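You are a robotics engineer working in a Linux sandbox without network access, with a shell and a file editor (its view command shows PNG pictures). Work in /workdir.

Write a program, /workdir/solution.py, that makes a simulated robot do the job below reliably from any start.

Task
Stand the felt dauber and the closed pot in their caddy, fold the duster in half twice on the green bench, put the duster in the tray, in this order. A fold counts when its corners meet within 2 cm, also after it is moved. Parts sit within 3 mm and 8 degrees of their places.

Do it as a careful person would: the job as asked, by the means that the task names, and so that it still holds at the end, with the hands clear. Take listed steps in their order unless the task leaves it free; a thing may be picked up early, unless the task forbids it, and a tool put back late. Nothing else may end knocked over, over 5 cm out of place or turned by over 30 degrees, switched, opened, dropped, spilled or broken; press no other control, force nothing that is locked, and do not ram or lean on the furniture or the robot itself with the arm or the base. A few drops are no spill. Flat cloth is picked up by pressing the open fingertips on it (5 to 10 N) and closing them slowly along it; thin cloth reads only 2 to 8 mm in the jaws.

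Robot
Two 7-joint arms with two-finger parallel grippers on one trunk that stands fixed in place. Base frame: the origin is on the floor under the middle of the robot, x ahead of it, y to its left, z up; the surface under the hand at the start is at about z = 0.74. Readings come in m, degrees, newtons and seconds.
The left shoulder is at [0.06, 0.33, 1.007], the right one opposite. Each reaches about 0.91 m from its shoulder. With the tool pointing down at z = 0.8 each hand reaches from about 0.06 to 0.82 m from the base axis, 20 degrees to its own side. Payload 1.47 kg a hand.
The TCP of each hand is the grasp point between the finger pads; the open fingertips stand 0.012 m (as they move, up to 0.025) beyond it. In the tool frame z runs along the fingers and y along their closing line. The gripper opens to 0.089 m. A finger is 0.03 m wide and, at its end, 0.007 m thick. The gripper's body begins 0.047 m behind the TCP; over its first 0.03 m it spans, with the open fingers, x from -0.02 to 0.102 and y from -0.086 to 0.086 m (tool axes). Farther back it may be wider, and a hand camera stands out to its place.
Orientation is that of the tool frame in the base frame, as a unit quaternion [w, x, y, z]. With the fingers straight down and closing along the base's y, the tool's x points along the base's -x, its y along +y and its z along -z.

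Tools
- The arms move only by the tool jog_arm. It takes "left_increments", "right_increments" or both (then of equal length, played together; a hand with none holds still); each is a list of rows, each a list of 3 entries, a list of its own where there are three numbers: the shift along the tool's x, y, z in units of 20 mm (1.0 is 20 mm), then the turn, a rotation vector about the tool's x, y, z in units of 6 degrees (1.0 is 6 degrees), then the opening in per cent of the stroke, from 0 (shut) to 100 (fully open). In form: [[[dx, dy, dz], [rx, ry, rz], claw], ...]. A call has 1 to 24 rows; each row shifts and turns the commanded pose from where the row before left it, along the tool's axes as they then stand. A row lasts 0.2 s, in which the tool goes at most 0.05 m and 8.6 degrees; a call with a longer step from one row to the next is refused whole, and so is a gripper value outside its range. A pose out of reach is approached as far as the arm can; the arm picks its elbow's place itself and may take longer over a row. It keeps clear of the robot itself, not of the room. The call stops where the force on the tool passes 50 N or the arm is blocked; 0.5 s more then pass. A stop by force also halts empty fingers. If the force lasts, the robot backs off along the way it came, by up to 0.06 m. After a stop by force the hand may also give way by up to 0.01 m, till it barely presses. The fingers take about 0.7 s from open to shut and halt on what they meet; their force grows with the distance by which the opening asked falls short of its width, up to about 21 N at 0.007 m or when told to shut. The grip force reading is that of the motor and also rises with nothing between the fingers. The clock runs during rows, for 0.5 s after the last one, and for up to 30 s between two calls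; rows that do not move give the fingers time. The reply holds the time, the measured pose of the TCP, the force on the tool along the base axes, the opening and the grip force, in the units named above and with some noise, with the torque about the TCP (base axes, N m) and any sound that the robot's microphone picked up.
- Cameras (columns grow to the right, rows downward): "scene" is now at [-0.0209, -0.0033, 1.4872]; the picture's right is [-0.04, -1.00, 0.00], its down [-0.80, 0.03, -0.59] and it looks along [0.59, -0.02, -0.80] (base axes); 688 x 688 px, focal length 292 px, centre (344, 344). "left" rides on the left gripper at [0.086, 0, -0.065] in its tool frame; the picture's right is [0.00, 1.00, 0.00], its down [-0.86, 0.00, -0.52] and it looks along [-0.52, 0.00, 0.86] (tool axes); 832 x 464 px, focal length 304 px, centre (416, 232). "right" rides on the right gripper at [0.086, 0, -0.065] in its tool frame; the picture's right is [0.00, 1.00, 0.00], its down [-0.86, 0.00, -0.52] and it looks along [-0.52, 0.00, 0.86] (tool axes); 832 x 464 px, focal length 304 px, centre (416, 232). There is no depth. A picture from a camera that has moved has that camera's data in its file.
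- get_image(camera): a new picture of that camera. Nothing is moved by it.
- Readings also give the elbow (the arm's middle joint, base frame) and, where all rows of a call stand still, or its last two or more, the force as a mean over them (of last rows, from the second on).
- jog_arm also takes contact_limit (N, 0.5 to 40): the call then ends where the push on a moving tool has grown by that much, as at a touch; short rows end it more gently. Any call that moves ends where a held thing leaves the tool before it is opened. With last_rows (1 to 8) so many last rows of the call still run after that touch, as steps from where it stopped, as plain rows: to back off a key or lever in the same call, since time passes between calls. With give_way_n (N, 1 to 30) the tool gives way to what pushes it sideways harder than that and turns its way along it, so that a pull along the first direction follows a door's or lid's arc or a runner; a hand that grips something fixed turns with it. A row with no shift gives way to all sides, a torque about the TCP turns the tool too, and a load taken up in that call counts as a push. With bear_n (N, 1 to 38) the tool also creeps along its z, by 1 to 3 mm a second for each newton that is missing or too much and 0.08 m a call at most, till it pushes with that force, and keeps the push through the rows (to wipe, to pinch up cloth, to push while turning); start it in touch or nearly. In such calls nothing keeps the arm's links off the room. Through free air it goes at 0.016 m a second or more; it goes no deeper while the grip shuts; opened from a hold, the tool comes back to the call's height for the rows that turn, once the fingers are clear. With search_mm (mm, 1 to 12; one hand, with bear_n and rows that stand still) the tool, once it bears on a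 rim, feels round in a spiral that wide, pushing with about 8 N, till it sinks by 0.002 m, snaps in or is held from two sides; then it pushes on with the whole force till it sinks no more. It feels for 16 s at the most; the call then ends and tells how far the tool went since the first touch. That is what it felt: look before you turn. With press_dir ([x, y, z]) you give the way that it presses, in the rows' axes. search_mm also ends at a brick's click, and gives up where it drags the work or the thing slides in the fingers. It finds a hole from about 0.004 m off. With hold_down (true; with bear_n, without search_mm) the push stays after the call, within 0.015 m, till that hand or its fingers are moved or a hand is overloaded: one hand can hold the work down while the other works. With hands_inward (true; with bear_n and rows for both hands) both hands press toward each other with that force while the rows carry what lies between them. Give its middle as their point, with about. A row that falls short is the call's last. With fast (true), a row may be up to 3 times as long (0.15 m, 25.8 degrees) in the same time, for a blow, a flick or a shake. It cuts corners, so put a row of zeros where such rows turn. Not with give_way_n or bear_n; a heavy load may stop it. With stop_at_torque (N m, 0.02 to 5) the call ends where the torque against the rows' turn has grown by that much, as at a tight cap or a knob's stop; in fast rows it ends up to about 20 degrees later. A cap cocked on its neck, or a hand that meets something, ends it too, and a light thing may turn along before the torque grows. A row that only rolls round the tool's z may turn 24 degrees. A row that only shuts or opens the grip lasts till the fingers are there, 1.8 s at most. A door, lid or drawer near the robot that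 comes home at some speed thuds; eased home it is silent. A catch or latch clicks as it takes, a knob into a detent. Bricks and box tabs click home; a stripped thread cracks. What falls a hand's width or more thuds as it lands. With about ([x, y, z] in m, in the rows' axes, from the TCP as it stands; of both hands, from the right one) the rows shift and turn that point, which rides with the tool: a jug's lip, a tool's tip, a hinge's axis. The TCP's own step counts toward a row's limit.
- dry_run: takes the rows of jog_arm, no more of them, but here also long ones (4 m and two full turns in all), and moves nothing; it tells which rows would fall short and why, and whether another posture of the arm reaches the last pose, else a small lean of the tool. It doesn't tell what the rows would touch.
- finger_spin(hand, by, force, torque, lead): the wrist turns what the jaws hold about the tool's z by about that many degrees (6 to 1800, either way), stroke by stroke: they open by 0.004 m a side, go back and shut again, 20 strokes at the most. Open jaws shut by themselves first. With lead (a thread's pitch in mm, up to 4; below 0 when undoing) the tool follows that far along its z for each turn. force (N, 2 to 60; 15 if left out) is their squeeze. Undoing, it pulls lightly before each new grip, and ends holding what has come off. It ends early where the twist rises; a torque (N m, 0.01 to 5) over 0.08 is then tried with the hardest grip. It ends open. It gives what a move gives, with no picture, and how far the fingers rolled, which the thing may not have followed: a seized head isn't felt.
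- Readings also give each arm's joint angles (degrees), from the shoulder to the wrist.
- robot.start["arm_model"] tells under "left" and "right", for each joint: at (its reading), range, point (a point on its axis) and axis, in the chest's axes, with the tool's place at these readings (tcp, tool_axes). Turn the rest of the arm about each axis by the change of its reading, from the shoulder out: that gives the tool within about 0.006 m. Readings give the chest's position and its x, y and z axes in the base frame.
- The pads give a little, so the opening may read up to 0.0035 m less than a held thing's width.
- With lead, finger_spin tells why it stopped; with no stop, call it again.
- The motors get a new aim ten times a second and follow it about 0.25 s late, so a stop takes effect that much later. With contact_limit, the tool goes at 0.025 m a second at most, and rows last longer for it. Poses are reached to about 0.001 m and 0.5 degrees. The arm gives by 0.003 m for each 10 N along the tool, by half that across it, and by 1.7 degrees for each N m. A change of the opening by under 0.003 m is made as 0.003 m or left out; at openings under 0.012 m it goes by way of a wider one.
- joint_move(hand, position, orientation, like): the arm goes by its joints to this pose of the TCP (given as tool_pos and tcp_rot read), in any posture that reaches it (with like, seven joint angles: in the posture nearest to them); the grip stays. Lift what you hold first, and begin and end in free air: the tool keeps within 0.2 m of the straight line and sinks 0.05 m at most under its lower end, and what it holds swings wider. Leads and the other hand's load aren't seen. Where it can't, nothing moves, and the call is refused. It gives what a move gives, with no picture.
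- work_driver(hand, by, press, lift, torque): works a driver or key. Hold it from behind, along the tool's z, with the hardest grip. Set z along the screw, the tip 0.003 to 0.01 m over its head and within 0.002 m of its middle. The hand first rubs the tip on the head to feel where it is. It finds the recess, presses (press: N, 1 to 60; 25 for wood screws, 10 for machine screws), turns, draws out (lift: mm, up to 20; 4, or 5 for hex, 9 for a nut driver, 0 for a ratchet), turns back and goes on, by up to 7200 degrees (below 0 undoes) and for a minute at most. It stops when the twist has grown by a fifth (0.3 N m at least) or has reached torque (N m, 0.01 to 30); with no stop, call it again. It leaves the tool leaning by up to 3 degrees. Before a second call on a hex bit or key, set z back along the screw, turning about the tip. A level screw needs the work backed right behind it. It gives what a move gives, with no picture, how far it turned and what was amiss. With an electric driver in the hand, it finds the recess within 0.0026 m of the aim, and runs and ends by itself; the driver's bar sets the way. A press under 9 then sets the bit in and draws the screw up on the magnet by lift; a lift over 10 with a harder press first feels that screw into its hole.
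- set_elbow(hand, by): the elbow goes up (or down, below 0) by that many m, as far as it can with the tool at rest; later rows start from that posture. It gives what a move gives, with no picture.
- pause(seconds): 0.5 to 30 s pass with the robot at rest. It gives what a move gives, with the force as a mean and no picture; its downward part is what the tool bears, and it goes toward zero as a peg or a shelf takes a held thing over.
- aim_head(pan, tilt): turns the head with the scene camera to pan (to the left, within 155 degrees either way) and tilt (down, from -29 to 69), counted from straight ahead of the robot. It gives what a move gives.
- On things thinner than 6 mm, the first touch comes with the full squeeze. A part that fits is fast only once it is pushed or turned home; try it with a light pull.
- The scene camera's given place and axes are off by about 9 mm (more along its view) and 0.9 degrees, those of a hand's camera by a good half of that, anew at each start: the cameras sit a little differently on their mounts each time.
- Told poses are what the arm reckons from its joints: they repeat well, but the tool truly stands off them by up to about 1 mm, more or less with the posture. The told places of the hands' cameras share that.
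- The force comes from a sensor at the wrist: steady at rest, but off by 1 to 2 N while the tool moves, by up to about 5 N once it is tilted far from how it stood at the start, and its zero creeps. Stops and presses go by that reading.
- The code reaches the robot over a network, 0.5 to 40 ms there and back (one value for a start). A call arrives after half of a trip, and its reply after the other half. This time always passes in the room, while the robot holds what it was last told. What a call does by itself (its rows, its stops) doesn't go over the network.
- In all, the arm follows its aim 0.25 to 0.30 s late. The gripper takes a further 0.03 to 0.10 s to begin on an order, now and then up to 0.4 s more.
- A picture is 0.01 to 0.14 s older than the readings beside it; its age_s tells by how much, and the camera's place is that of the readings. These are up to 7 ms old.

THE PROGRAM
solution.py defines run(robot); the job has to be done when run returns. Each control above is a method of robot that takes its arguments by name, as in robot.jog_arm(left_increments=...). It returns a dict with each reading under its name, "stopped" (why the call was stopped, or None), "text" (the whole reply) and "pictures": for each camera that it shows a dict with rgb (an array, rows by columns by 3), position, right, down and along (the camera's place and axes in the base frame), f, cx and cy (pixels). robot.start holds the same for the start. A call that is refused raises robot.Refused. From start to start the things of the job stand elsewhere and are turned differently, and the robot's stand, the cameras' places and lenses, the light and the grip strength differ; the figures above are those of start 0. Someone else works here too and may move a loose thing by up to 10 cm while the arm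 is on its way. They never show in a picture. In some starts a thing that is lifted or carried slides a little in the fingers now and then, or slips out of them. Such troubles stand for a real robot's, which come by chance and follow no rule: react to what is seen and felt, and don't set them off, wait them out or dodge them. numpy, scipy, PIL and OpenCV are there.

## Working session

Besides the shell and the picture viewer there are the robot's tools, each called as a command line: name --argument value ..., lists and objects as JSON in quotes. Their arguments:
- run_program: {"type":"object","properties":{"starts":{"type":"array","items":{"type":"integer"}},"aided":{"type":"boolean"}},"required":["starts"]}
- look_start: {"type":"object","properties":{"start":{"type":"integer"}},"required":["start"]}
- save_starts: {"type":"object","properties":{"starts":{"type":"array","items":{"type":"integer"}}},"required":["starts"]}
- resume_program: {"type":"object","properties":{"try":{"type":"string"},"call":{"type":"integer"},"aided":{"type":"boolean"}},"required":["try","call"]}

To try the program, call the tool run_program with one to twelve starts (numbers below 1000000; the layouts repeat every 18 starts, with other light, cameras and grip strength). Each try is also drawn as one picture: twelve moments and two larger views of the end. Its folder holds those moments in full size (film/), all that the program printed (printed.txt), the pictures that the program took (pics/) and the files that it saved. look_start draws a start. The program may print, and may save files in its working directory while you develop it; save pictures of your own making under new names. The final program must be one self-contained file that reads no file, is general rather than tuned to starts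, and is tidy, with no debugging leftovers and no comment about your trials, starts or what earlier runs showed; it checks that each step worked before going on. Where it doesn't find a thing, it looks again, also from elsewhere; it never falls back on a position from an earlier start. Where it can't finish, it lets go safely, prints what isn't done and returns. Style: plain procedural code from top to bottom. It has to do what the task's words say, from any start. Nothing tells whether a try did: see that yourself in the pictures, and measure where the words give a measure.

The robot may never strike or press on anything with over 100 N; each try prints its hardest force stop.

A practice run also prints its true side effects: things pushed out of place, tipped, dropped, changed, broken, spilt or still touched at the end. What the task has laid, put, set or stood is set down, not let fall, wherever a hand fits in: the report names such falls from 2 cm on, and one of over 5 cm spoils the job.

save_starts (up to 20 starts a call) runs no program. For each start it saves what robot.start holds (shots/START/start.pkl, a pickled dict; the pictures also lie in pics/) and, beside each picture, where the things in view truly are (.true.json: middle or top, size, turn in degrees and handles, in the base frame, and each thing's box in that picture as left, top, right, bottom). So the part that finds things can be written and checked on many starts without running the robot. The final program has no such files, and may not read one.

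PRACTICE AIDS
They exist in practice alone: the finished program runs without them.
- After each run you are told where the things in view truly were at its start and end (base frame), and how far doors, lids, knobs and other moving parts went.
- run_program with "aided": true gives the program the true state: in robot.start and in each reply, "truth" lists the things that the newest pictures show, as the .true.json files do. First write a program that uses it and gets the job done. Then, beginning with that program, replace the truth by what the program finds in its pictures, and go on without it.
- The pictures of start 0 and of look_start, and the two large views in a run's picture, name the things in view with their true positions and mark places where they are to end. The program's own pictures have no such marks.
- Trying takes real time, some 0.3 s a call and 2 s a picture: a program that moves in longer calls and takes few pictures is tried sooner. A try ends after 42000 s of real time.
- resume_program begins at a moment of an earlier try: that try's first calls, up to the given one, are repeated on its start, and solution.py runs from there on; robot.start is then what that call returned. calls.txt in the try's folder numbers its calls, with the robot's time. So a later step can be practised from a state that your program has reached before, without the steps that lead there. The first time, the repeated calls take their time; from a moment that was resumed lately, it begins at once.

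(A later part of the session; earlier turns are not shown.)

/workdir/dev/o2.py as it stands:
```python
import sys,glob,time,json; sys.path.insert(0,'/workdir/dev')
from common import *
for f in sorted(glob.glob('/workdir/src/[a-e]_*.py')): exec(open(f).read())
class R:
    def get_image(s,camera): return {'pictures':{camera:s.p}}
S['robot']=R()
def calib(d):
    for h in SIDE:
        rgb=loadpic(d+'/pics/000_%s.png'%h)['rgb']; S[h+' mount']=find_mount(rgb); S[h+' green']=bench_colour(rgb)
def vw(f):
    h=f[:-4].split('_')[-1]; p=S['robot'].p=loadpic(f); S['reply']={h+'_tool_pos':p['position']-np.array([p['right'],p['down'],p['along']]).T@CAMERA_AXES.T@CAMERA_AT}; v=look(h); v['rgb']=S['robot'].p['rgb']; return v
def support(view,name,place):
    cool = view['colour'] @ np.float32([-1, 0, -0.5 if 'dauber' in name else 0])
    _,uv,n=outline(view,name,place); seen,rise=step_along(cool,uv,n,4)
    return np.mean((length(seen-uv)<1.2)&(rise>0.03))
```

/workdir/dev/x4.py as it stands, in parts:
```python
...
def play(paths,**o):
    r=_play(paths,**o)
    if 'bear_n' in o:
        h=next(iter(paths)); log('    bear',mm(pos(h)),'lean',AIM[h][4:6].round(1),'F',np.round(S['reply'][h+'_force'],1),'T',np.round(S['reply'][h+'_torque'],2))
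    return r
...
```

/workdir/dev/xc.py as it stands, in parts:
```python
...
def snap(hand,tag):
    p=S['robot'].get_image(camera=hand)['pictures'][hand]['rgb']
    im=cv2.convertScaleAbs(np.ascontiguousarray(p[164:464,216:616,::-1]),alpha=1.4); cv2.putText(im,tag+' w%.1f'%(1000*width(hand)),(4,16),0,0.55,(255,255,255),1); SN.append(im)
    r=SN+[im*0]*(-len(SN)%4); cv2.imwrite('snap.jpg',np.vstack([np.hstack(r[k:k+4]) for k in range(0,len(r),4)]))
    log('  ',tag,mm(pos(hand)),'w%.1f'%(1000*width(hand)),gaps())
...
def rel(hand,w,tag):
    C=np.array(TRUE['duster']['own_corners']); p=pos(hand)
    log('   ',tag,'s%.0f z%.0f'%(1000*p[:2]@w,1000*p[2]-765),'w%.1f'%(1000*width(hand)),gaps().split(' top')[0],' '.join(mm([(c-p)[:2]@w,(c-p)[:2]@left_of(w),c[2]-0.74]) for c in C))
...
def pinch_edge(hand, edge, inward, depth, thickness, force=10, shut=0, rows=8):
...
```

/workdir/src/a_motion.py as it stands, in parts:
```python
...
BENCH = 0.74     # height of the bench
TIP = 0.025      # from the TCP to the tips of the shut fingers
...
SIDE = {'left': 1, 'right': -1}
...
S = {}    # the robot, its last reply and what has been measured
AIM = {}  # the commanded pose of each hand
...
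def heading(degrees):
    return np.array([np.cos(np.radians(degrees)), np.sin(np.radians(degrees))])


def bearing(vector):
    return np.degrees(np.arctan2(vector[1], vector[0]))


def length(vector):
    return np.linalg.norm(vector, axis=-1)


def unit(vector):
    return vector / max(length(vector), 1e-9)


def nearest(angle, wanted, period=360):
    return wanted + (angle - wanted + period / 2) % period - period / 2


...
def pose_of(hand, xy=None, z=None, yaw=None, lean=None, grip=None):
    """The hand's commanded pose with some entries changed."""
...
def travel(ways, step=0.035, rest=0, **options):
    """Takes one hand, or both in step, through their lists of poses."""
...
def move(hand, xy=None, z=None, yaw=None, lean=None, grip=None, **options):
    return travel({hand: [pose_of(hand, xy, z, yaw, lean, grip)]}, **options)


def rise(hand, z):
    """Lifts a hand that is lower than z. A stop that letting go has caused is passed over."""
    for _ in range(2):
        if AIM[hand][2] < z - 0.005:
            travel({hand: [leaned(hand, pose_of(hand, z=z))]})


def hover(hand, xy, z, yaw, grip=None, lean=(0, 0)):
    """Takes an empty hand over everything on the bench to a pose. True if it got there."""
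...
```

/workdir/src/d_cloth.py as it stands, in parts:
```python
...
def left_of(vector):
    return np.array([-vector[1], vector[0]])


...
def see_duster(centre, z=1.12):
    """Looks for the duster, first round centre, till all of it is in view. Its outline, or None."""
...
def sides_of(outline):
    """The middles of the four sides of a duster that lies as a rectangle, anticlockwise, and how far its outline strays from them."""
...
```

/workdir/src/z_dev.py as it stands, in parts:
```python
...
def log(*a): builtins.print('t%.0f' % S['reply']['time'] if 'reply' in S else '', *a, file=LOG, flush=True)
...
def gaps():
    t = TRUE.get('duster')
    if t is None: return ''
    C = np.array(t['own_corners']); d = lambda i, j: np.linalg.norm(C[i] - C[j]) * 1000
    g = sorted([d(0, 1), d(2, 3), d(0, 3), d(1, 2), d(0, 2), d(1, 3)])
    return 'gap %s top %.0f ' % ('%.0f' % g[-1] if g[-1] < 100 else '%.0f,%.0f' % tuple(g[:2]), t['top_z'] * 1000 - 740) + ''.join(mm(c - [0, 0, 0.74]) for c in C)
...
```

```bash
cd /workdir; cat src/e_main.py src/z_dev.py src/mk.sh; cat dev/xc.py; cat dev/l.sh dev/lg.sh dev/resume.py
```

```text
# ---------------------------------------------------------------- the job

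def begin(robot):
    S.update(robot=robot, reply=robot.start, model=robot.start['arm_model'], chest=np.array(robot.start['chest position']))
    AT.clear()
    for hand, side in SIDE.items():
        picture = robot.start['pictures'][hand]['rgb']
        S[hand + ' mount'], S[hand + ' green'] = find_mount(picture), bench_colour(picture)
        yaw = bearing(pos(hand) - shoulder(hand)) + side * (robot.start[hand + '_joint angles'][6] + 170)
        AIM[hand] = np.array([0, 0, 0, yaw, 0, 0, 100.])
        AIM[hand] = measured(hand)


def run(robot):
    begin(robot)
    hover('left', (0.42, 0.42), 1.08, 270)
    S['corner'] = find_bench(look('left'))
    if not survey(['caddy', 'dauber', 'pot', 'lid', 'tray']):
        return
    for name in ('dauber', 'pot', 'lid'):
        if not stow(name):
            print('Not done:', name)
    mark_out()
    outline = fold_duster()
    if outline is not None:
        lay_in_tray(outline)
        see_duster(AT['tray'][:2], 0.97)
    park('right')


# ================= development hooks
import functools, builtins, traceback, time
LOG = open('log.txt', 'w')
def log(*a): builtins.print('t%.0f' % S['reply']['time'] if 'reply' in S else '', *a, file=LOG, flush=True)
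TN = {'dauber': 'felt dauber', 'lying dauber': 'felt dauber', 'pot': 'turned pot', 'lid': 'turned lid'}
TRUE = {}
def _upd(r):
    t = r.get('truth')
    if isinstance(t, dict): t = t.get('things', t)
    for x in t or []: TRUE[x['name']] = x
def mm(v): return '(' + ' '.join('%.0f' % (1000 * x) for x in v) + ')'
def tpos(name):
    t = TRUE.get(TN.get(name, name))
    return None if t is None else np.array((t.get('centre') or t['top'])[:2])
def tstate(name):
    t = TRUE.get(TN.get(name, name))
    return '' if t is None or 'foot_top_z' not in t else '%s foot %.1f tilt %s' % (mm(t['centre'][:2]), t['foot_top_z'][0] * 1000, t['tilt'])
def gaps():
    t = TRUE.get('duster')
    if t is None: return ''
    C = np.array(t['own_corners']); d = lambda i, j: np.linalg.norm(C[i] - C[j]) * 1000
    g = sorted([d(0, 1), d(2, 3), d(0, 3), d(1, 2), d(0, 2), d(1, 3)])
    return 'gap %s top %.0f ' % ('%.0f' % g[-1] if g[-1] < 100 else '%.0f,%.0f' % tuple(g[:2]), t['top_z'] * 1000 - 740) + ''.join(mm(c - [0, 0, 0.74]) for c in C)
class Spy:
    def __init__(self, r): self.r = r; self.start = r.start; self.Refused = r.Refused; _upd(r.start)
    def __getattr__(self, k):
        f = getattr(self.r, k)
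        def g(**kw):
            try: r = f(**kw)
            except self.Refused as e: log('  REFUSED', k, str(e)[:150]); raise
            _upd(r)
            if k == 'get_image': S['pic'] = r['pictures'][kw['camera']]
            if r.get('stopped') and 'as much as was asked' not in r['stopped']: log('  STOP', k, r['stopped'][:160])
            if 'out of reach' in r.get('text', ''): log('  SHORT', [l[-90:] for l in r['text'].split('\n') if 'out of reach' in l][:1], {h: AIM[h].round(2).tolist() for h in SIDE if h + '_increments' in kw})
            if 'search_mm' in kw: log('  SEARCH from', [mm(pos(h)) for h in SIDE if h + '_increments' in kw])
            return r
        return g
def hook(name, after):
    if name not in globals(): return
    f = globals()[name]
    @functools.wraps(f)
    def g(*a, **k):
        r = f(*a, **k)
        try: after(r, *a, **k)
        except Exception: log('hook', name, traceback.format_exc()[-300:])
        return r
    globals()[name] = g
def _find(r, view, name, *a, **k):
    t = tpos(name)
    log(' find', name, None if r is None else '%s %.0f sc%.2f err%s' % (mm(r[:2]), r[3], match(view, name, r), mm(r[:2] - t) if t is not None else ''), tstate(name) if r is None or (t is not None and length(r[:2] - t) > 0.004) else '')
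hook('find', _find)
hook('swing', lambda r, h, p: r or log('  NOSWING', h, p.round(2).tolist()))
for _n in ('pick', 'carry', 'insert', 'seated'):
    hook(_n, lambda r, h, name, *a, _n=_n: log(_n, h, name, r, mm(pos(h)), 'w%.1f' % (width(h) * 1000), 'F', np.round(S['reply'][h + '_force']).tolist(), tstate(name)))
hook('stow', lambda r, name: log('STOW', name, r))
hook('find_bench', lambda r, v: log('bench', mm(r), mm(np.array(TRUE['green bench']['top'][:2]) + [-0.34, 0.64]) if 'green bench' in TRUE else ''))
import pickle
DBG = []; DATA = []
def tile(im, tag):
    cv2.putText(im, str(tag), (4, 16), 0, 0.5, (255, 255, 255), 1)
    DBG.append(im)
    r = DBG + [np.zeros_like(im)] * (-len(DBG) % 6)
    cv2.imwrite('dbg.jpg', np.vstack([np.hstack(r[k:k + 6]) for k in range(0, len(r), 6)]))
def _trace(r, view, centre, z):
    if r is None: return log(' trace None')
    c = (r.min(0) + r.max(0)) / 2; half = 0.2 if np.ptp(r, axis=0).max() > 0.22 else 0.125; cell = half / 150
    im = np.ascontiguousarray(chart(view, S['pic']['rgb'], c, half, z, cell)[0][:300, :300][::-1, ::-1, ::-1])
    px = lambda p: tuple(int(round(v)) for v in (299 - (p[:2] - c + half) / cell)[::-1])
    t = TRUE.get('duster')
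    for k, q in enumerate(np.array(t['own_corners']) if t else []):
        cv2.circle(im, px(q), 2, (255, 0, 0), 1); cv2.putText(im, str(k), px(q), 0, 0.45, (255, 60, 60), 1)
    S.setdefault('in vain', []); e = best_edge(r)
    if e: cv2.line(im, px(r[e[0][0]]), px(r[e[1][0]]), (0, 0, 255), 1)
    m, stray = sides_of(r)
    txt = 'A%.2f %.0fx%.0f s%.0f' % (area(r) / EDGE ** 2, *(1000 * np.sort(length(m[:2] - m[2:]))), 1000 * stray)
    tile(im, 't%.0f ' % S['reply']['time'] + txt); log('T', txt, gaps() if area(r) < 0.06 and stray < 0.04 else '')
    DATA.append(dict(view={k: view[k] for k in ('at', 'axes')}, rgb=S['pic']['rgb'], outline=r, truth=t, time=S['reply']['time'], green={h: S[h + ' green'] for h in SIDE}, AT=dict(AT), corner=S['corner'], AIM=dict(AIM), S={k: v for k, v in S.items() if k not in ('robot', 'reply', 'pic')}))
    pickle.dump(DATA, open('data.pkl', 'wb'))
hook('trace_duster', _trace)
def state(): return ' | '.join('%s w%.1f' % (mm(pos(h)), width(h) * 1000) for h in SIDE)
for _n in ('pinch_edge', 'lift_pair', 'take_pair', 'abandon', 'drape'):
    hook(_n, lambda r, *a, _n=_n, **k: r or log(' ' + _n, r, state()))
def mark(tag): log('   ', tag, gaps().split('top')[-1])
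hook('stretch', lambda r: log('  span', r and round(r * 1000), [round(width(h) * 1000, 1) for h in SIDE]))
for _n in ('spread', 'shake_out', 'fold_sheet', 'fold_strip', 'lay_in_tray'):
    hook(_n, lambda r, *a, _n=_n, **k: log(_n.upper()))
hook('mark_out', lambda r: log('patch', mm(S['patch']), mm(S['corner'])))
_run = run
def run(robot):
    try: _run(Spy(robot))
    except Exception: log(traceback.format_exc()); raise
#!/bin/sh
cd /workdir/src
if [ "$1" = final ]; then cat [a-e]_*.py > ../solution.py; else cat [a-e]_*.py z_*.py $1 > ../solution.py; fi
python3 -m pyflakes ../solution.py 2>/dev/null || python3 -m py_compile ../solution.py
SN=[]
def snap(hand,tag):
    p=S['robot'].get_image(camera=hand)['pictures'][hand]['rgb']
    im=cv2.convertScaleAbs(np.ascontiguousarray(p[164:464,216:616,::-1]),alpha=1.4); cv2.putText(im,tag+' w%.1f'%(1000*width(hand)),(4,16),0,0.55,(255,255,255),1); SN.append(im)
    r=SN+[im*0]*(-len(SN)%4); cv2.imwrite('snap.jpg',np.vstack([np.hstack(r[k:k+4]) for k in range(0,len(r),4)]))
    log('  ',tag,mm(pos(hand)),'w%.1f'%(1000*width(hand)),gaps())
def wipe(hand,a,b,h,**o):
    yaw=nearest(bearing(b-a)+90,180*SIDE[hand],180)
    hover(hand,a,0.85,yaw,0)
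    travel({hand:[pose_of(hand,z=0.765+h)]},0.02)
    travel({hand:[pose_of(hand,b)]},0.012,**o); rise(hand,0.86); log('  wiped',gaps())
def carry_test(outline,side,depth=0.05,thick=0.003):
    middles = sides_of(outline)[0]
    crease = np.argmin(middles @ side)
    inward = unit(middles[crease - 2] - middles[crease])
    pinch_edge('right', middles[crease], inward, depth, thick); snap('right','pinched')
    way = heading(nearest(AT['tray'][3], -90, 90))
    yaw = AIM['right'][3] + nearest(bearing(way) - bearing(-inward), 0)
    p0=AIM['right'][:2].copy()
    travel({'right':[pose_of('right', p0+0.01*inward, 0.8, lean=(0, 0))]},0.018); snap('right','up')
    travel({'right':[pose_of('right', p0+0.04*inward, 0.95, lean=(0, 0))]},0.018); snap('right','hung')
    slope = ((-0.13, 0.95), (-0.13, 0.95), (-0.1, 0.92), (-0.04, 0.86), (0.02, 0.81), (0.05, 0.79), (0.06, 0.778))
    travel({'right': [leaned('right', pose_of('right', AT['tray'][:2] + s * way, z, yaw, (0, 0))) for s, z in slope]}, 0.018); snap('right','laid')
    move('right',grip=25,rest=1); snap('right','open')
    rise('right',0.82); snap('right','off')
    return way
def top_pinch(hand,spot,along,opening,force,rows=7):
    hover(hand,spot,0.85,nearest(bearing(along)+90,180*SIDE[hand],180),opening)
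    touch([hand],opening)
    play({hand:[AIM[hand]]*3},bear_n=force); z=pos(hand)[2]
    play({hand: [pose_of(hand, grip=opening * share) for share in np.r_[1, np.linspace(1, 0, rows), 0, 0]]}, bear_n=force)
    log('force',force,'z',mm([z,pos(hand)[2]]),'F',np.round(S['reply'][hand+'_force']))
def rel(hand,w,tag):
    C=np.array(TRUE['duster']['own_corners']); p=pos(hand)
    log('   ',tag,'s%.0f z%.0f'%(1000*p[:2]@w,1000*p[2]-765),'w%.1f'%(1000*width(hand)),gaps().split(' top')[0],' '.join(mm([(c-p)[:2]@w,(c-p)[:2]@left_of(w),c[2]-0.74]) for c in C))
def tips_at(hand,xy,height,way,lean,yaw=None,grip=None):
    return leaned(hand,pose_of(hand,xy+TIP*np.sin(np.radians(lean))*way,BENCH+height+TIP*np.cos(np.radians(lean)),yaw,-lean*way,grip))
def pinch(hands, opening, force=7):
    touch(hands, opening)
    play({hand:[AIM[hand]]*3 for hand in hands},bear_n=force)
    play({hand: [pose_of(hand, grip=opening * share) for share in np.r_[1, np.linspace(1, 0, 8), 0, 0]] for hand in hands}, bear_n=force)
    log('  pinch',[(mm(pos(h)),np.round(S['reply'][h+'_force'][2]),round(1000*width(h),1)) for h in hands])
    return all(map(has_cloth, hands))
def take_pair(a, b, opening, force):
    a, b = by_hand(a, b)
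    turn = nearest(bearing(a - b), 60)
    there = (hover('left', a, 0.85, turn + 180, opening) and hover('right', b - [0, 0.15], 0.85, turn - 180, opening)
             and hover('right', b, 0.85, AIM['right'][3]))
    return there and pinch(SIDE, opening, force)
def lay_pair(end,v,span,steps,grip=0):
    now=pair_turn()
    return travel({h:[tips_at(h,end+s*v+[0,sd*span/2],z,v,l,AIM[h][3]+90-now,grip) for s,z,l in steps] for h,sd in SIDE.items()},0.02)
def ws(): return ' w'+'/'.join('%.1f'%(1000*width(h)) for h in SIDE)
def fold2(o,opening=70,force=15,inset=0.027,lean=30):
    m=sides_of(o)[0]; k=np.argmin(length(m[:2]-m[2:])); a,b=m[k::2]; u=unit(b-a)
    take_pair(a+inset*u,b-inset*u,opening,force); snap('left','pinched'+ws())
    v=heading(180); end=S['patch']+0.12*v
    lift_pair(0.93,end-0.26*v,0.93); rel('left',v,'hung'+ws()); snap('left','hung')
    span=length((pos('left')-pos('right'))[:2])
    slope=((-0.24,0.135,0),(-0.2,0.125,5),(-0.16,0.105,10),(-0.12,0.08,15),(-0.08,0.05,22),(-0.04,0.022,30),(0,0.012,30))
    lay_pair(end,v,span,[(s,z,l*lean/30) for s,z,l in slope]); rel('left',v,'laid'+ws()); snap('left','laid')
    for _ in range(2):
        if lay_pair(end,v,span,[(0,0.012,lean)]*3+[(0.035,0.025,lean),(0.045,0.09,lean/3)],25): break
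    rel('left',v,'off'); snap('left','off')
    return see_duster(end-0.06*v,0.97),v
def lift_pair(first, spot, z, goal=90):
    middle, turn = (AIM['left'] + AIM['right'])[:2] / 2, pair_turn()
    steps = [(middle + t * (spot - middle), first + (z - first) * min(1.5 * t, 1), turn + t * (goal - turn), 0) for t in np.linspace(0, 1, 7)]
    return carry_pair(steps + steps[-1:] * 3) and all(map(has_cloth, SIDE))
def lay_pair(end,v,span,steps,grip=0):
    now=pair_turn(); turn=nearest(bearing(v)+90,now,180)
    return travel({h:[tips_at(h,end+s*v+sd*span/2*heading(turn),z,v,l,AIM[h][3]+turn-now,grip) for s,z,l in steps] for h,sd in SIDE.items()},0.02)
SLOPE=((-0.24,0.14,0),(-0.2,0.128,5),(-0.16,0.108,10),(-0.12,0.083,15),(-0.08,0.052,22),(-0.04,0.022,30),(0,0.012,30))
def hang2(a,b,inset,opening,force,v,end,lean,run=0.24):
    u=unit(b-a)
    take_pair(a+inset*u,b-inset*u,opening,force); snap('left','pinched'+ws())
    span=length((AIM['left']-AIM['right'])[:2])
    lift_pair(0.93,end-(run+0.01)*v,0.93,nearest(bearing(v)+90,60,180)); rel('left',v,'hung'+ws()); snap('left','hung')
    lay_pair(end,v,span,[(s*run/0.24,z,l*lean/30) for s,z,l in SLOPE]); rel('left',v,'laid'+ws())
    for _ in range(2):
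        if lay_pair(end,v,span,[(0,0.012,lean)]*3+[(0.035,0.02,lean),(0.045,0.09,lean/3)],22): break
    rel('left',v,'off'); snap('left','off')
def fold1y(o):
    m=sides_of(o)[0]; a,b=m[np.argmax(abs(m[:2,0]-m[2:,0]))::2]
    hang2(a,b,0.018,50,9,heading(90),S['patch']+[0,0.08],0,0.21)
    return see_duster(S['patch'])
def fold2x(o,opening=55,force=15,lean=30):
    m=sides_of(o)[0]; k=np.argmin(length(m[:2]-m[2:])); a,b=m[k::2]; v=heading(180); end=S['patch']+0.11*v
    hang2(a,b,0.019,opening,force,v,end,lean)
    return see_duster(end-0.06*v,0.97)
def spin(v,deg): return v[0]*heading(deg)+v[1]*heading(deg+90)
def tips(p): return p[:3]+TIP*frame(p)[:,2]
def with_tips(hand,tip,yaw,lean,grip):
    p=pose_of(hand,(0,0),0,yaw,lean,grip); p[:3]=tip-TIP*frame(p)[:,2]; return leaned(hand,p)
def grab2(a,b,la,lb,opening,force):
    "a for the left hand; la, lb: inward leans"
    turn=nearest(bearing(a-b),60); u=unit(a-b)
    L=with_tips('left',np.r_[a,0.83],turn+180,-la*u,opening); R=with_tips('right',np.r_[b,0.83],turn-180,lb*u,opening)
    ok=hover('left',L[:2],L[2],L[3],opening,L[4:6]) and hover('right',R[:2]-[0,0.15],R[2],R[3],opening,R[4:6]) and hover('right',R[:2],R[2],R[3],opening,R[4:6])
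    log('off aim',[mm(pos(h)-AIM[h][:3]) for h in SIDE])
    if ok: pinch(SIDE,opening,force)
    log('off aim',mm(tips(measured('left'))[:2]-a),mm(tips(measured('right'))[:2]-b))
    mid=(a+b)/2
    S['hold']={h:(tips(AIM[h])[:2]-(tips(AIM['left'])+tips(AIM['right']))[:2]/2,P[3],P[4:6]) for h,P in (('left',L),('right',R))}
    return mid,turn
def rigid(steps,step=0.02):
    "steps: middle, tip height, turn since the grip, lean, opening"
    return travel({h:[with_tips(h,np.r_[c+spin(off,t),BENCH+z],yaw+t,spin(ln,t)+l,g) for c,z,t,l,g in steps] for h,(off,yaw,ln) in S['hold'].items()},step)
def fold2n(o,opening=55,force=15,lean=25,io=0.032,ic=0.022,la=0,lb=14):
    m=sides_of(o)[0]; k=np.argmin(length(m[:2]-m[2:])); a,b=by_hand(*m[k::2]); u=unit(a-b)
    mid,turn=grab2(a-io*u,b+ic*u,la,lb,opening,force); rel('left',left_of(u),'pinched'+ws()); snap('left','pinched'+ws())
    v=heading(180); end=S['patch']+0.11*v; Z=np.zeros(2); st=end-0.25*v; T=90-turn
    rigid([(mid+t*(st-mid),0.165,t*T,Z,0) for t in np.r_[np.linspace(0,1,7),1,1]]); rel('left',v,'hung'+ws()); snap('left','hung')
    log('off aim',[mm(pos(h)-AIM[h][:3]) for h in SIDE])
    rigid([(end+s*v,z,T,-l*lean/30*v,0) for s,z,l in SLOPE]); rel('left',v,'laid'+ws()); snap('left','laid')
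    for _ in range(2):
        if rigid([(end+s*v,z,T,-l*v,22) for s,z,l in [(0,0.012,lean)]*3+[(0.035,0.02,lean),(0.045,0.09,lean/3)]]): break
    rel('left',v,'off'); snap('left','off')
    travel({h:[pose_of(h,AIM[h][:2]+[0,0.06*sd])] for h,sd in SIDE.items()})
    return see_duster(end-0.06*v,0.97)
def fold2u(o,opening=58,force=15,lean=20,hand='left',off=0):
    m=sides_of(o)[0]; k=np.argmax(length(m[:2]-m[2:])); a,b=sorted(m[k::2],key=lambda p:p[1]); w=unit(a-b); c=(a+b)/2+off*left_of(w)
    top_pinch(hand,c,w,opening,force); rel(hand,w,'pinched')
    go=lambda pts,g=None:travel({hand:[tips_at(hand,c+s*w,h,w,l*lean,grip=g) for s,h,l in pts]},0.015)
    for _ in range(2):
        if go(((0,0.02,0),(-0.012,0.055,0),(-0.04,0.095,0),(-0.085,0.125,0))): break
    rel(hand,w,'up'); snap(hand,'up')
    go(((-0.05,0.135,0),(0,0.13,0),(0.035,0.118,0.2))); rel(hand,w,'over')
    go(((0.07,0.09,0.5),(0.1,0.05,0.8),(0.12,0.02,1),(0.135,0.01,1))); rel(hand,w,'laid'); snap(hand,'laid')
    for _ in range(2):
        if go([(0.135,0.01,1)]*3+[(0.16,0.025,1),(0.17,0.09,0)],25): break
    rel(hand,w,'off')
    return see_duster(c+0.07*w,0.97),w
def regrip(o,w,depth,hand='left',lean=0):
    m=sides_of(o)[0]; k=np.argmax(m@w); w=unit(m[k]-m[k-2])
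    pinch_edge(hand,m[k],-w,depth,0.003); rel(hand,w,'pinched%.0f'%(1000*depth)); snap(hand,'pinched')
    p=AIM[hand][:2].copy(); end=S['patch']+[-0.07,-0.1]
    for _ in range(2):
        if travel({hand:[tips_at(hand,p+s*w,h,w,0) for s,h in ((0,0.02),(-0.02,0.07),(-0.06,0.12),(-0.1,0.17))]},0.015,rest=1): break
    rel(hand,w,'hung'); snap(hand,'hung')
    travel({hand:[tips_at(hand,end+s*w,h,w,l*lean/30) for s,h,l in ((-0.24,0.17,0),)+SLOPE]},0.02); rel(hand,w,'laid')
    for _ in range(2):
        if travel({hand:[tips_at(hand,end+s*w,h,w,l,grip=25) for s,h,l in [(0,0.012,lean)]*3+[(0.025,0.025,lean),(0.035,0.09,0)]]},0.02): break
    return see_duster(end-0.06*w,0.97)
def corners(): return np.array(TRUE['duster']['own_corners'])
def moved(C0,inward): return ' '.join('%.0f'%v for v in 1000*(corners()-C0)[:,:2]@inward)
def pinch_edge(hand, edge, inward, depth, thickness, force=10, shut=0, rows=8):
    span = depth + 0.007
    yaw = nearest(bearing(inward) + 90, 180 * SIDE[hand], 180)
    park(OTHER[hand])
    hover(hand, edge + inward * (depth - span / 2), 0.85, yaw, span / STROKE * 100, np.degrees(thickness / span) * inward)
    move(hand,z=BENCH+0.055,rest=2); T0=np.array(S['reply'][hand+'_torque']); F0=np.array(S['reply'][hand+'_force']); C0=corners()
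    move(hand, z=BENCH + 0.008, step=0.005, contact_limit=3)
    play({hand: [AIM[hand]] * 5}, bear_n=force)
    T=np.array(S['reply'][hand+'_torque'])-T0; F=np.array(S['reply'][hand+'_force'])-F0
    arm=-(T[:2]@left_of(inward)+0.02*F[:2]@inward)/F[2]; z=pos(hand)[2]
    pinned = AIM[hand][:2] + inward * span / 2
    play({hand: [pose_of(hand, pinned - inward * gap / 2, lean=np.degrees(thickness / max(gap, 0.02)) * inward, grip=gap / STROKE * 100)
                 for gap in np.r_[np.linspace(span, shut, rows+1)[1:], shut, shut]]}, bear_n=force)
    log('PINCH d%.0f t%.1f F%.0f shut%.0f:'%(1000*depth,1000*thickness,force,1000*shut),'F%.1f pin share %.2f z%.1f'%(F[2],0.5+arm/(span+0.007),1000*z),'w%.1f'%(1000*width(hand)),'gf%.0f'%S['reply'][hand+'_grip_force'],'corners moved',moved(C0,inward))
    S['undo']=(pinned,inward,span,C0)
    return has_cloth(hand)
def lift_test(hand,h=0.035):
    pinned,inward,span,C0=S['undo']; P=AIM[hand].copy()
    for _ in range(2):
        if travel({hand:[pose_of(hand,P[:2]+0.1*h*inward,P[2]+h)]},0.012,rest=1): break
    w=width(hand); snap(hand,'up'); travel({hand:[pose_of(hand,P[:2],P[2]+0.003)]},0.012)
    for _ in range(2):
        if play({hand:[pose_of(hand,pinned-inward*g/2,lean=(0,0),grip=g/STROKE*100) for g in np.linspace(0.016,span,5)]}): break
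    rise(hand,0.82); log('   lifted w%.1f'%(1000*w),'after',moved(C0,inward),gaps())
#!/bin/sh
date; grep -v "^t[0-9]*    [a-z].*top " /workdir/runs/$1*/log.txt | cut -c1-170; cd /workdir/dev; python3 sn.py $1
#!/bin/sh
# lg.sh RUN : cloth part of the logs
for d in /workdir/runs/$1_*; do echo "## ${d##*start}"; grep -v " find \|pick \|carry \|insert \|seated \|bench \|STOW .* True\|SPREAD\|FOLD_\|SEARCH" $d/log.txt | cut -c1-200; done
# resume.py RUN K EXPERIMENT : builds a solution.py that goes on from the K-th look at the duster
from o2 import *
import pickle,re,os,base64
run_,k,exp=sys.argv[1],int(sys.argv[2]),sys.argv[3]
d='/workdir/runs/'+run_; D=pickle.load(open(d+'/data.pkl','rb'))[k]
if 'S' in D: st=D['S']; aim=D['AIM']
else:
    calib(d); s0,_=load(int(run_.split('start')[1])%18); AT.update(D['AT']); S['corner']=D['corner']; mark_out()
    st={k:v for k,v in S.items() if k!='robot'}; st.update(model=s0['arm_model'],chest=np.array(s0['chest position']),trailing=np.zeros(2))
    aim={'left':np.r_[S['patch']+[0,0.09],1.12,270,0,0,100],'right':np.array([0.42,-0.56,1.06,-150,0,0,100])}
st['in vain']=[]
def plain(v): return {k:plain(x) for k,x in v.items()} if isinstance(v,dict) else ('np',v.tolist()) if isinstance(v,np.ndarray) else v
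code='''
array=np.array
def _un(v): return {k:_un(x) for k,x in v.items()} if isinstance(v,dict) else np.array(v[1]) if isinstance(v,tuple) and v[0]=='np' else v
def _run(robot):
    S.update(_un(%r)); AT.update(_un(%r)); AIM.update(_un(%r)); S['robot']=robot; S['reply']=robot.pause(seconds=0.5)
    experiment()
'''%(plain(st),plain(D['AT']),plain(aim))
open('/workdir/solution.py','w').write(''.join(open(f).read() for f in sorted(glob.glob('/workdir/src/[a-ez]_*.py')))+code+open('/workdir/dev/'+exp).read())
compile(open('/workdir/solution.py').read(),'s','exec')
print([l[:60] for l in open(d+'/calls.txt') if 'get_image' in l and abs(float(re.findall(r'[\d.]+',l)[1])-D['time'])<1.5])
```

```bash
cd /workdir; cat src/b_sight.py src/c_parts.py; nproc; free -g | head -2
```

```text
# ---------------------------------------------------------------- seeing

FOCAL, CENTRE = 303.6, np.array([415.5, 231.5])
CAMERA_AT = np.array([0.086, 0, -0.0645])
CAMERA_AXES = Rot.from_euler('y', -31.13, degrees=True).as_matrix() @ np.array([[0., -1, 0], [1, 0, 0], [0, 0, 1]])
# Edges of an open finger in the tool frame (mm): from, to, samples, side that is brighter.
FINGER_EDGES = [((16.25, -51.25, 9), (16.25, -51.25, -3), 8, -1), ((8.4, -58.1, -8), (8.4, -58.1, -23), 12, -1),
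                ((15.57, -51, 10.29), (15.57, -48, 10.29), 5, 1), ((11, -44.4, 10.75), (-8, -44.4, 10.75), 10, 1),
                ((-14.28, -44.4, 5), (-14.28, -44.4, -21), 16, 1)]
# Colours as log(red / green), log(blue / green), log(green), less those of the green bench; and their spread.
CLAY = (0.60, -0.21, -0.15), (0.13, 0.13, 0.45)
WAX = (0.30, -0.38, 0.40), (0.10, 0.15, 0.35)
PALE = (0.24, -0.09, 0.45), (0.08, 0.10, 0.35)
WALNUT = (0.37, -0.03, -0.40), (0.10, 0.10, 0.35)
BEECH = (0.37, -0.19, 0.30), (0.09, 0.10, 0.40)
GREEN = (0, 0, 0), (0.08, 0.10, 0.80)


def turned(profile):
    """Points on a turned part with this profile (height, radius in mm)."""
    a = np.linspace(0, 2 * np.pi, 48, endpoint=False)
    return np.vstack([np.c_[r * np.cos(a), r * np.sin(a), 0 * a + h] for h, r in profile]) / 1000


def block(length, breadth, height):
    """Points along the edges of a block that stands on the origin."""
    t = np.linspace(-0.46, 0.46, 20)
    edges = [np.c_[t, 0 * t + s] for s in (-0.5, 0.5)] + [np.c_[0 * t + s, t] for s in (-0.5, 0.5)]
    return np.vstack([np.c_[edge * [length, breadth], 0 * t + h] for edge in edges for h in (0, height)])


DAUBER = turned([(0, 10.5), (2, 12), (12.5, 12), (48, 10), (51, 8.5), (54, 5)])
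# For each thing: its shape, its colour, its size across and the turn after which it looks the same.
THINGS = {'dauber': (DAUBER, PALE, 0.024, 0),
          'lying dauber': (DAUBER[:, [2, 1, 0]] + [-0.027, 0, 0.011], PALE, 0.024, 360),
          'pot': (turned([(0, 23.5), (1, 24.5), (37, 24.5), (38, 23.7)]), CLAY, 0.049, 0),
          'lid': (turned([(0, 28), (12, 28), (15, 24), (30, 9)]), CLAY, 0.056, 0),
          'caddy': (block(0.135, 0.068, 0.016), WALNUT, 0.07, 180),
          'tray': (block(0.21, 0.21, 0.03), BEECH, 0.19, 90)}
# Where the foot of each part belongs, in the caddy's axes.
SEATS = {'dauber': (0.043, 0, 0.004), 'pot': (-0.0276, 0, 0.004), 'lid': (-0.0276, 0, 0.034)}
HOLE = 0.012  # depth of the caddy's holes


def sample(image, uv):
    uv = np.asarray(uv, np.float32)
    flat = uv.reshape(-1, uv.shape[-2], 2)
    return cv2.remap(image, flat, None, cv2.INTER_LINEAR, borderMode=cv2.BORDER_REPLICATE).reshape(uv.shape[:-1] + image.shape[2:])


def project(view, points):
    q = (points - view['at']) @ view['axes']
    return q[..., :2] / np.maximum(q[..., 2:], 1e-3) * FOCAL + CENTRE


def step_along(image, uv, normals, reach):
    """Where the image rises most steeply along each normal, and by how much."""
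    s = np.arange(-reach, reach + 0.01, 0.25)
    line = uv[:, None] + normals[:, None] * s[:, None]
    rise = sample(image, line + 0.75 * normals[:, None]) - sample(image, line - 0.75 * normals[:, None])
    i, k = np.arange(len(uv)), np.clip(rise.argmax(1), 1, len(s) - 2)
    a, b, c = rise[i, k - 1], rise[i, k], rise[i, k + 1]
    return uv + normals * (s[k] + np.clip((a - c) / np.minimum(a - 2 * b + c, -1e-9) / 8, -0.25, 0.25))[:, None], b


def mounted(mount):
    return {'at': CAMERA_AT + mount[:3], 'axes': Rot.from_rotvec(mount[3:]).as_matrix() @ CAMERA_AXES}


def find_mount(rgb):
    """How a hand camera truly sits on its gripper, from where it sees the open fingers."""
    lines = [(np.linspace(a, b, n) * [1, s, 1] / 1000, s * side) for s in (1, -1) for a, b, n, side in FINGER_EDGES]
    points = np.vstack([line for line, _ in lines])
    ahead = np.vstack([line + side * (line[1] - line[0]) / 4 for line, side in lines])

    def edges(mount):
        uv = project(mounted(mount), points)
        along = project(mounted(mount), ahead) - uv
        return uv, along[:, ::-1] * [1, -1] / np.linalg.norm(along, axis=1, keepdims=True)

    grey = cv2.GaussianBlur(rgb.astype(np.float32).mean(2), (0, 0), 0.8)
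    soft = np.log(cv2.GaussianBlur(grey, (0, 0), 1.2) + 10)
    shifts = np.stack(np.meshgrid(*[np.arange(-0.016, 0.0161, 0.001)] * 3), -1).reshape(-1, 3)
    normals, scores = edges(np.zeros(6))[1], []
    for part in np.array_split(shifts, 4):
        uv = project(mounted(np.zeros(6)), points - part[:, None])
        scores.extend(np.clip(sample(soft, uv + 2.5 * normals) - sample(soft, uv - 2.5 * normals), -0.3, 0.3).mean(1))
    mount = np.r_[shifts[np.argmax(scores)], 0, 0, 0]
    for reach in (5, 3, 2):
        uv, normals = edges(mount)
        seen, rise = step_along(grey, uv, normals, reach)
        miss = lambda m: np.r_[np.clip(rise / 8, 0, 1) * ((project(mounted(m), points) - seen) * normals).sum(1), 49 * m[3:]]
        mount = least_squares(miss, mount, loss='cauchy', f_scale=0.4, x_scale=[0.001] * 3 + [0.003] * 3).x
    return mount


def colours(rgb):
    log = np.log(cv2.GaussianBlur(rgb.astype(np.float32), (0, 0), 1.0) + 4)
    return np.dstack([log[..., 0] - log[..., 1], log[..., 2] - log[..., 1], log[..., 1]])


def like(colour, kind):
    return np.exp(-0.5 * (((colour - np.float32(kind[0])) / np.float32(kind[1])) ** 2).sum(-1))


def bench_colour(rgb):
    """The commonest colour among the least red ones."""
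    pixels = colours(rgb)[::4, ::4].reshape(-1, 3)
    colour = np.median(pixels[pixels[:, 0] < np.percentile(pixels[:, 0], 10)], 0)
    for _ in range(3):
        colour = np.median(pixels[like(pixels - colour, GREEN) > 0.5], 0)
    return colour


def look(hand):
    """A new view from the hand's camera: its place, its axes and its colours."""
    picture = S['robot'].get_image(camera=hand)['pictures'][hand]
    tool = np.array([picture['right'], picture['down'], picture['along']]).T @ CAMERA_AXES.T
    camera = mounted(S[hand + ' mount'])
    return {'at': pos(hand) + tool @ camera['at'], 'axes': tool @ camera['axes'],
            'colour': colours(picture['rgb']) - S[hand + ' green']}


def chart(view, image, centre, half, z, cell):
    """An image of the view, redrawn as a map of the plane at height z; and the places of the map's cells."""
    steps = np.arange(-half, half, cell)
    grid = np.stack(np.meshgrid(centre[0] + steps, centre[1] + steps, [z], indexing='ij'), -1)[:, :, 0]
    return cv2.remap(image, project(view, grid).astype(np.float32), None, cv2.INTER_LINEAR), grid


def placed(points, place):
    """A place is [x, y, z of the foot, turn]."""
    c, s = heading(place[3])
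    return points @ np.array([[c, s, 0], [-s, c, 0], [0, 0, 1]]) + place[:3]


def outline(view, name, place):
    """The points of a thing that lie on its outline in the view, their pixels and their outward normals."""
    points = THINGS[name][0].copy()
    if abs(place[2] - BENCH - SEATS['pot'][2]) < 0.001:
        points[:, 2] = np.maximum(points[:, 2], HOLE)
    uv = project(view, placed(points, place))
    hull = cv2.convexHull(uv.astype(np.float32))[:, 0].astype(float)
    normals = (np.roll(hull, -1, 0) - hull)[:, ::-1] * [1, -1]
    normals /= np.linalg.norm(normals, axis=1, keepdims=True) + 1e-9
    beyond = uv @ normals.T - (hull * normals).sum(1)
    on = beyond.max(1) > -0.25
    return points[on], uv[on], normals[beyond[on].argmax(1)]


def pixels_per_mm(view, place):
    return FOCAL / 1000 / max((place[:3] - view['at']) @ view['axes'][:, 2], 0.03)


def match(view, name, place):
    """How well the view shows that thing at that place, from below 0 to about 1."""
    _, uv, normals = outline(view, name, place)
    gap = 1.5 + 1.5 * pixels_per_mm(view, place)
    inside, outside = (like(sample(view['colour'], uv + s * gap * normals), THINGS[name][1]) ** 0.25 for s in (-1, 1))
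    seen = (np.abs(uv - CENTRE) < CENTRE).all(1)
    score = np.mean(seen * np.minimum(inside, 2 * (inside - outside)).clip(-0.5))
    if name in ('pot', 'lid'):
        top = placed(turned([(33 if name == 'pot' else 18, 11)]), place)
        colour = sample(view['colour'], project(view, top))
        wax = np.mean(like(colour, WAX) > like(colour, CLAY))
        score *= np.clip(3 * wax if name == 'pot' else 1 - 3 * wax, 0.2, 1)
    return score


def fit(view, name, place):
    """Moves the place till the thing's outline lies on the edges of the picture."""
    free = [0, 1, 3] if THINGS[name][3] else [0, 1]
    place, scale = np.array(place, float), pixels_per_mm(view, np.array(place))
    cool = view['colour'] @ np.float32([-1, 0, -0.5 if 'dauber' in name else 0])
    for reach in (3 + 7 * scale, 2 + 3 * scale, 2.5):
        points, uv, normals = outline(view, name, place)
        seen, rise = step_along(cool, uv, normals, reach)
        weight = np.clip(rise / 0.06, 0, 1) * (np.abs(uv - CENTRE) < CENTRE - 3).all(1)

        def miss(x):
            trial = place.copy()
            trial[free] += x[:-1]
            return np.r_[weight * (((project(view, placed(points, trial)) - seen) * normals).sum(1) + x[-1]), 2 * x[-1], 0.01 * x[:-1]]

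        place[free] += least_squares(miss, np.zeros(len(free) + 1), loss='soft_l1', f_scale=0.5, x_scale=[0.001, 0.001, 1, 1][:len(free) + 1]).x[:-1]
    return place


def orient_caddy(view, place):
    """Of the caddy's two ways round, the one that puts its small hole on a dark spot, or the one known already."""
    if 'caddy' in AT:
        return np.r_[place[:3], nearest(place[3], AT['caddy'][3], 180)]
    rings = np.array([turned([(16, radius)]) + [SEATS['dauber'][0], 0, 0] for radius in (9, 17)])
    ways = [place, place + [0, 0, 0, 180]]
    return max(ways, key=lambda way: np.diff(sample(view['colour'], project(view, placed(rings, way)))[..., 2].mean(1))[0])


def find(view, name, centre, half, foot=BENCH):
    """The place of a thing within half metres of centre, or None."""
    points, colour, size, period = THINGS[name]
    likeness = like(view['colour'], colour) ** 0.5
    if name == 'pot':
        likeness = np.maximum(likeness, like(view['colour'], WAX) ** 0.5)
    likeness, grid = chart(view, likeness, centre, half + size, foot + points[:, 2].max() / 2, 0.002)
    blob = cv2.GaussianBlur(likeness, (0, 0), size / 0.006) - 0.7 * cv2.GaussianBlur(likeness, (0, 0), size / 0.0025)
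    peaks = np.argwhere((blob == cv2.dilate(blob, np.ones((9, 9)))) & (blob > 0.03) & (np.abs(grid[..., :2] - centre[:2]) < half + size / 2).all(-1))
    best = (0.5, None)
    for spot in [grid[i, j] for i, j in sorted(peaks, key=lambda p: -blob[tuple(p)])[:5]] + [centre]:
        shifts = np.arange(-3, 4) * size / 10 if period else [0]
        trials = [np.r_[spot[:2] + [dx, dy], foot, turn] for turn in range(0, max(period, 1), 15) for dx in shifts for dy in shifts]
        place = fit(view, name, fit(view, name, max(trials, key=lambda t: match(view, name, t))))
        best = max(best, (match(view, name, place), place), key=lambda b: b[0])
    return orient_caddy(view, best[1]) if name == 'caddy' and best[1] is not None else best[1]


def find_bench(view):
    """The green bench's near edge (x) and left edge (y)."""
    green, grid = chart(view, (like(view['colour'], GREEN) > 0.2).astype(np.uint8), (0.5, 0), 0.7, BENCH, 0.002)
    green = cv2.morphologyEx(green, cv2.MORPH_OPEN, np.ones((5, 5), np.uint8))
    _, labels, stats, _ = cv2.connectedComponentsWithStats(green)
    bench = labels == 1 + stats[1:, cv2.CC_STAT_AREA].argmax()
    near = np.where(bench, grid[..., 0], 9).min(0)
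    left = np.where(bench, grid[..., 1], -9).max(1)
    return np.array([np.percentile(near[near < 9], 30) + 0.008, np.percentile(left[left > -9], 70) - 0.011])


# ---------------------------------------------------------------- dauber, pot and lid

# For each part: the height of the grip over its foot, its width there and the opening to come down with.
GRIPS = {'dauber': (0.047, 0.019, 50), 'pot': (0.041, 0.049, 80), 'lid': (0.045, 0.018, 50)}
YAW = {'left': 255, 'right': -90}


def survey(names, first=0):
    """Looks over the bench, stretch by stretch, till these things are found. True if all are."""
    park('left')
    missing = set(names)
    for offset in np.roll([(0.15, -0.44), (0.1, -0.56), (0.2, -0.26), (0.36, -0.42), (0.06, -0.36), (0.3, -0.6)], -first, 0):
        spot = S['corner'] + offset
        hover('right', (max(spot[0], 0.32), spot[1]), 1.05, -90, 100)
        view = look('right')
        for name in sorted(missing):
            place = find(view, name, spot, 0.2)
            if place is not None:
                AT[name] = place
                missing.remove(name)
        if not missing:
            return True
    return False


def inspect(hand, name, yaw):
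    """Comes nearer to a part and finds it anew, till it is where it was expected. True if it is."""
    for z in (0.95, 0.87, 0.87, 0.87):
        hover(hand, AT[name][:2], z, yaw, 100)
        place = find(look(hand), name, AT[name], 0.04, AT[name][2])
        if place is None:
            return False
        shift, AT[name] = length((place - AT[name])[:2]), place
        if z < 0.9 and shift < 0.008:
            return True
    return False


def seat_of(name):
    return placed(np.array(SEATS[name]), AT['caddy'])


def others(name=None):
    """Points on the rigid things besides this one."""
    return np.vstack([placed(THINGS[other][0], AT[other]) for other in AT if other != name])


def choose_grip(name):
    """A hand that reaches the part and its seat, and a yaw at which the fingers have room."""
    near = others(name) - AT[name][:3]
    near = near[near[:, 2] > 0.02, :2]
    choices = []
    for hand in ('right', 'left'):
        for turn in (0, -30, 30, -60, 60, -90):
            yaw = YAW[hand] + turn
            crowd = np.sum((abs(near @ heading(yaw)) < 0.022) & (abs(near @ heading(yaw + 90)) < GRIPS[name][2] / 200 * STROKE + 0.02))
            lean = sum(length(leaned(hand, pose_of(hand, spot[:2], BENCH + 0.05, yaw, (0, 0)))[4:6]) for spot in (AT[name], seat_of(name)))
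            choices.append((lean + crowd, len(choices), hand, yaw))
    return min(choices)[2:]


def holds(hand, name):
    return abs(width(hand) - GRIPS[name][1]) < 0.006


def pick(hand, name):
    """Comes down on a standing part and grips it. True if it is held."""
    height, _, opening = GRIPS[name]
    move(hand, AT[name][:2], AT[name][2] + height + 0.05, grip=opening, rest=1)
    if move(hand, z=AT[name][2] + height, lean=(0, 0), step=0.005, contact_limit=4):
        move(hand, grip=0)
    return holds(hand, name)


def let_go(hand, name):
    move(hand, grip=(GRIPS[name][1] + 0.014) / STROKE * 100, rest=1)
    rise(hand, 0.86)


def carry(hand, name, spot):
    """Carries the held part just over what is in the way, to above a spot. True if it is still held."""
    points, way = others(name), spot[:2] - AIM[hand][:2]
    along = np.clip((points[:, :2] - AIM[hand][:2]) @ unit(way), 0, length(way))
    in_way = length(points[:, :2] - AIM[hand][:2] - np.outer(along, unit(way))) < THINGS[name][2] / 2 + 0.012
    z = np.max(points[in_way, 2], initial=spot[2] + 0.012) + 0.012 + GRIPS[name][0]
    travel({hand: [pose_of(hand, z=z), pose_of(hand, spot[:2], z, YAW[hand], (0, 0))]}, step=0.02, rest=1)
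    return holds(hand, name)


def insert(hand, name):
    """Lowers the held part into its seat, feeling for it if need be. True if it has sunk in."""
    home = seat_of(name)[2] + GRIPS[name][0]
    if move(hand, z=home - 0.006, step=0.005, contact_limit=4):
        return False
    if pos(hand)[2] < home + 0.016:
        play({hand: [AIM[hand]] * 8}, bear_n=10)
        if pos(hand)[2] > home + 0.003:
            play({hand: [AIM[hand]] * 3}, bear_n=10, search_mm=6)
    return pos(hand)[2] < home + 0.003


def seated(hand, name):
    """Looks at the caddy from above. True if the part is seen in its seat."""
    for _ in range(2):
        hover(hand, seat_of('pot')[:2] / 2 + seat_of('dauber')[:2] / 2, 0.9, YAW[hand], 100)
        view = look(hand)
        caddy = find(view, 'caddy', AT['caddy'], 0.04)
        if caddy is not None:
            AT['caddy'] = caddy
            seat = seat_of(name)
            place = find(view, name, seat, 0.02, seat[2])
            if place is not None:
                AT[name] = place
            return place is not None and length(place[:2] - seat[:2]) < 0.004
        if not survey(['caddy']):
            return False
    return False


def stow(name):
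    """Brings a part to its seat. True once it is seen there."""
    for attempt in range(6):
        hand, yaw = choose_grip(name)
        park(OTHER[hand])
        if seated(hand, name):
            return True
        if not inspect(hand, name, yaw):
            survey([name], attempt)
            continue
        start = AT[name].copy()
        if pick(hand, name) and carry(hand, name, seat_of(name)) and not insert(hand, name) and carry(hand, name, start):
            move(hand, z=start[2] + GRIPS[name][0] - 0.01, step=0.005, contact_limit=4)
        let_go(hand, name)
    return seated(hand, name)
2
               total        used        free      shared  buff/cache   available
Mem:               3           0           3           0           0           3
```

```bash
cd /workdir/dev; cat >> xc.py <<'EOF'
def fold_arc(outline,depth=0.042,thick=0.0004,shut=0.0,lean=30,short=0.009,force=10,hand='left'):
    middles = sides_of(outline)[0]
    first = np.argmax(length(middles[:2] - middles[2:]))
    start, goal = sorted(middles[first::2], key=lambda middle: middle[1])
    way = unit(goal - start)
    pinch_edge(hand, start, way, depth, thick, force, shut); snap(hand,'pinched')
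    radius = (length(goal - start) - short) / 2 - depth
    def at(s, height, lean, grip=AIM[hand][6]):
        tcp = TIP * heading(90 - lean) + [s, height]
        return pose_of(hand, start + tcp[0] * way, BENCH + 0.002 + tcp[1], lean=-lean * way, grip=grip)
    arc = [at(*radius * heading(180 - a) + [depth + radius, 0], np.interp(a, [60, 150], [0, lean])) for a in np.r_[15:151:15, 162, 172]]
    travel({hand: arc[:6]}, 0.02); rel(hand,way,'top')
    travel({hand: arc[6:]}, 0.02); rel(hand,way,'landed'); snap(hand,'landed')
    s = depth + 2 * radius
    for _ in range(2):
        if travel({hand: [at(s, 0.016, lean, 25)] * 3}, 0.02): break
    rel(hand,way,'opened')
    travel({hand: [at(s + 0.025, 0.055, lean, 25), at(s + 0.025, 0.08, 0, 25)]}, 0.02)
    rel(hand,way,'off'); snap(hand,'off')
    return see_duster(goal-0.08*way,0.97),way
def press(hand,spot,along,force,secs=1.5,grip=0,slide=None):
    hover(hand,spot,0.85,nearest(bearing(along)+90,180*SIDE[hand],180),grip)
    move(hand,z=BENCH+0.055); move(hand, z=BENCH + 0.008, step=0.005, contact_limit=3)
    play({hand:[AIM[hand]]*int(secs/0.2)},bear_n=force); log('   pressed',gaps())
    if slide is not None:
        travel({hand:[pose_of(hand,AIM[hand][:2]+slide)]},0.008,bear_n=force); log('   slid',gaps())
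    rise(hand,0.85); log('   PRESS',force,gaps())
EOF
cat xc.py > x9.py; cat >> x9.py <<'EOF'
def experiment():
    o=see_duster(S['patch'])
    o,w=fold_arc(o,shut=0.0085)
    m=sides_of(o)[0]; k=np.argmax(m@w); w=unit(m[k]-m[k-2])
    press('left',m[k]-0.02*w,left_of(w),15); snap('left','p1')
    press('left',m[k]-0.04*w,left_of(w),3,0.6,slide=0.05*w); snap('left','p2')
    see_duster(m[k]-0.08*w,0.97)
EOF
python3 resume.py 037_start22 6 x9.py
```

```text
['210 413.1 s get_image\n']
```

resume_program --try "037_start22" --call 210 --aided true

```text
start 22: the program ran to its end; ended at 470 s after 39 calls; force stops 0; side effects: none; picture: runs/053_start22/film.png
truly, at the start (base frame, m): caddy middle [0.517, -0.281, 0.748], turned -90.0 degrees; turned pot middle [0.507, -0.072, 0.759], turned 168.0 degrees; turned lid middle [0.422, -0.22, 0.756], turned -19.0 degrees; felt dauber middle [0.38, -0.343, 0.767], turned 67.0 degrees; duster middle [0.518, 0.072, 0.76], its own corners [[0.546, 0.123, 0.741], [0.608, 0.043, 0.754], [0.413, 0.011, 0.741], [0.496, 0.153, 0.742]], 26% lying open; green bench top [0.69, -0.37, 0.74], turned 180.0 degrees; tray top [0.699, -0.223, 0.745], turned -75.0 degrees; maple pillar middle [0.462, -0.423, 0.822], turned -90.0 degrees; maple pillar middle [0.462, -0.471, 0.822], turned -90.0 degrees; maple pillar middle [0.462, -0.519, 0.822], turned -90.0 degrees; red candle middle [0.408, -0.423, 0.78], turned -90.0 degrees; red candle middle [0.408, -0.471, 0.78], turned -90.0 degrees; maple pillar middle [0.462, -0.567, 0.822], turned -90.0 degrees; red candle middle [0.408, -0.519, 0.78], turned -90.0 degrees; pillar rack middle [0.435, -0.495, 0.752], turned -90.0 degrees; vane wheel middle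 [0.628, -0.48, 0.763], turned -90.0 degrees
truly, at the end (base frame, m): caddy middle [0.519, -0.281, 0.748], turned -90.0 degrees; turned pot middle [0.519, -0.253, 0.763], turned 168.0 degrees; turned lid middle [0.519, -0.253, 0.79], turned -19.0 degrees; felt dauber middle [0.519, -0.324, 0.771], turned 67.0 degrees; duster middle [0.454, 0.213, 0.743], its own corners [[0.518, 0.288, 0.751], [0.529, 0.288, 0.742], [0.527, 0.287, 0.741], [0.526, 0.285, 0.74]], 24% lying open; green bench top [0.69, -0.37, 0.74], turned 180.0 degrees; tray top [0.699, -0.223, 0.745], turned -75.0 degrees; maple pillar middle [0.462, -0.567, 0.822], turned -90.0 degrees; maple pillar middle [0.462, -0.519, 0.822], turned -90.0 degrees; maple pillar middle [0.462, -0.471, 0.822], turned -90.0 degrees; maple pillar middle [0.462, -0.423, 0.822], turned -90.0 degrees; red candle middle [0.408, -0.567, 0.78], turned -90.0 degrees; red candle middle [0.408, -0.519, 0.78], turned -90.0 degrees; turned tree middle [0.408, -0.646, 0.783], turned -90.0 degrees; red candle middle [0.408, -0.471, 0.78], turned -90.0 degrees; turned tree middle [0.408, -0.693, 0.783], turned -90.0 degrees
```

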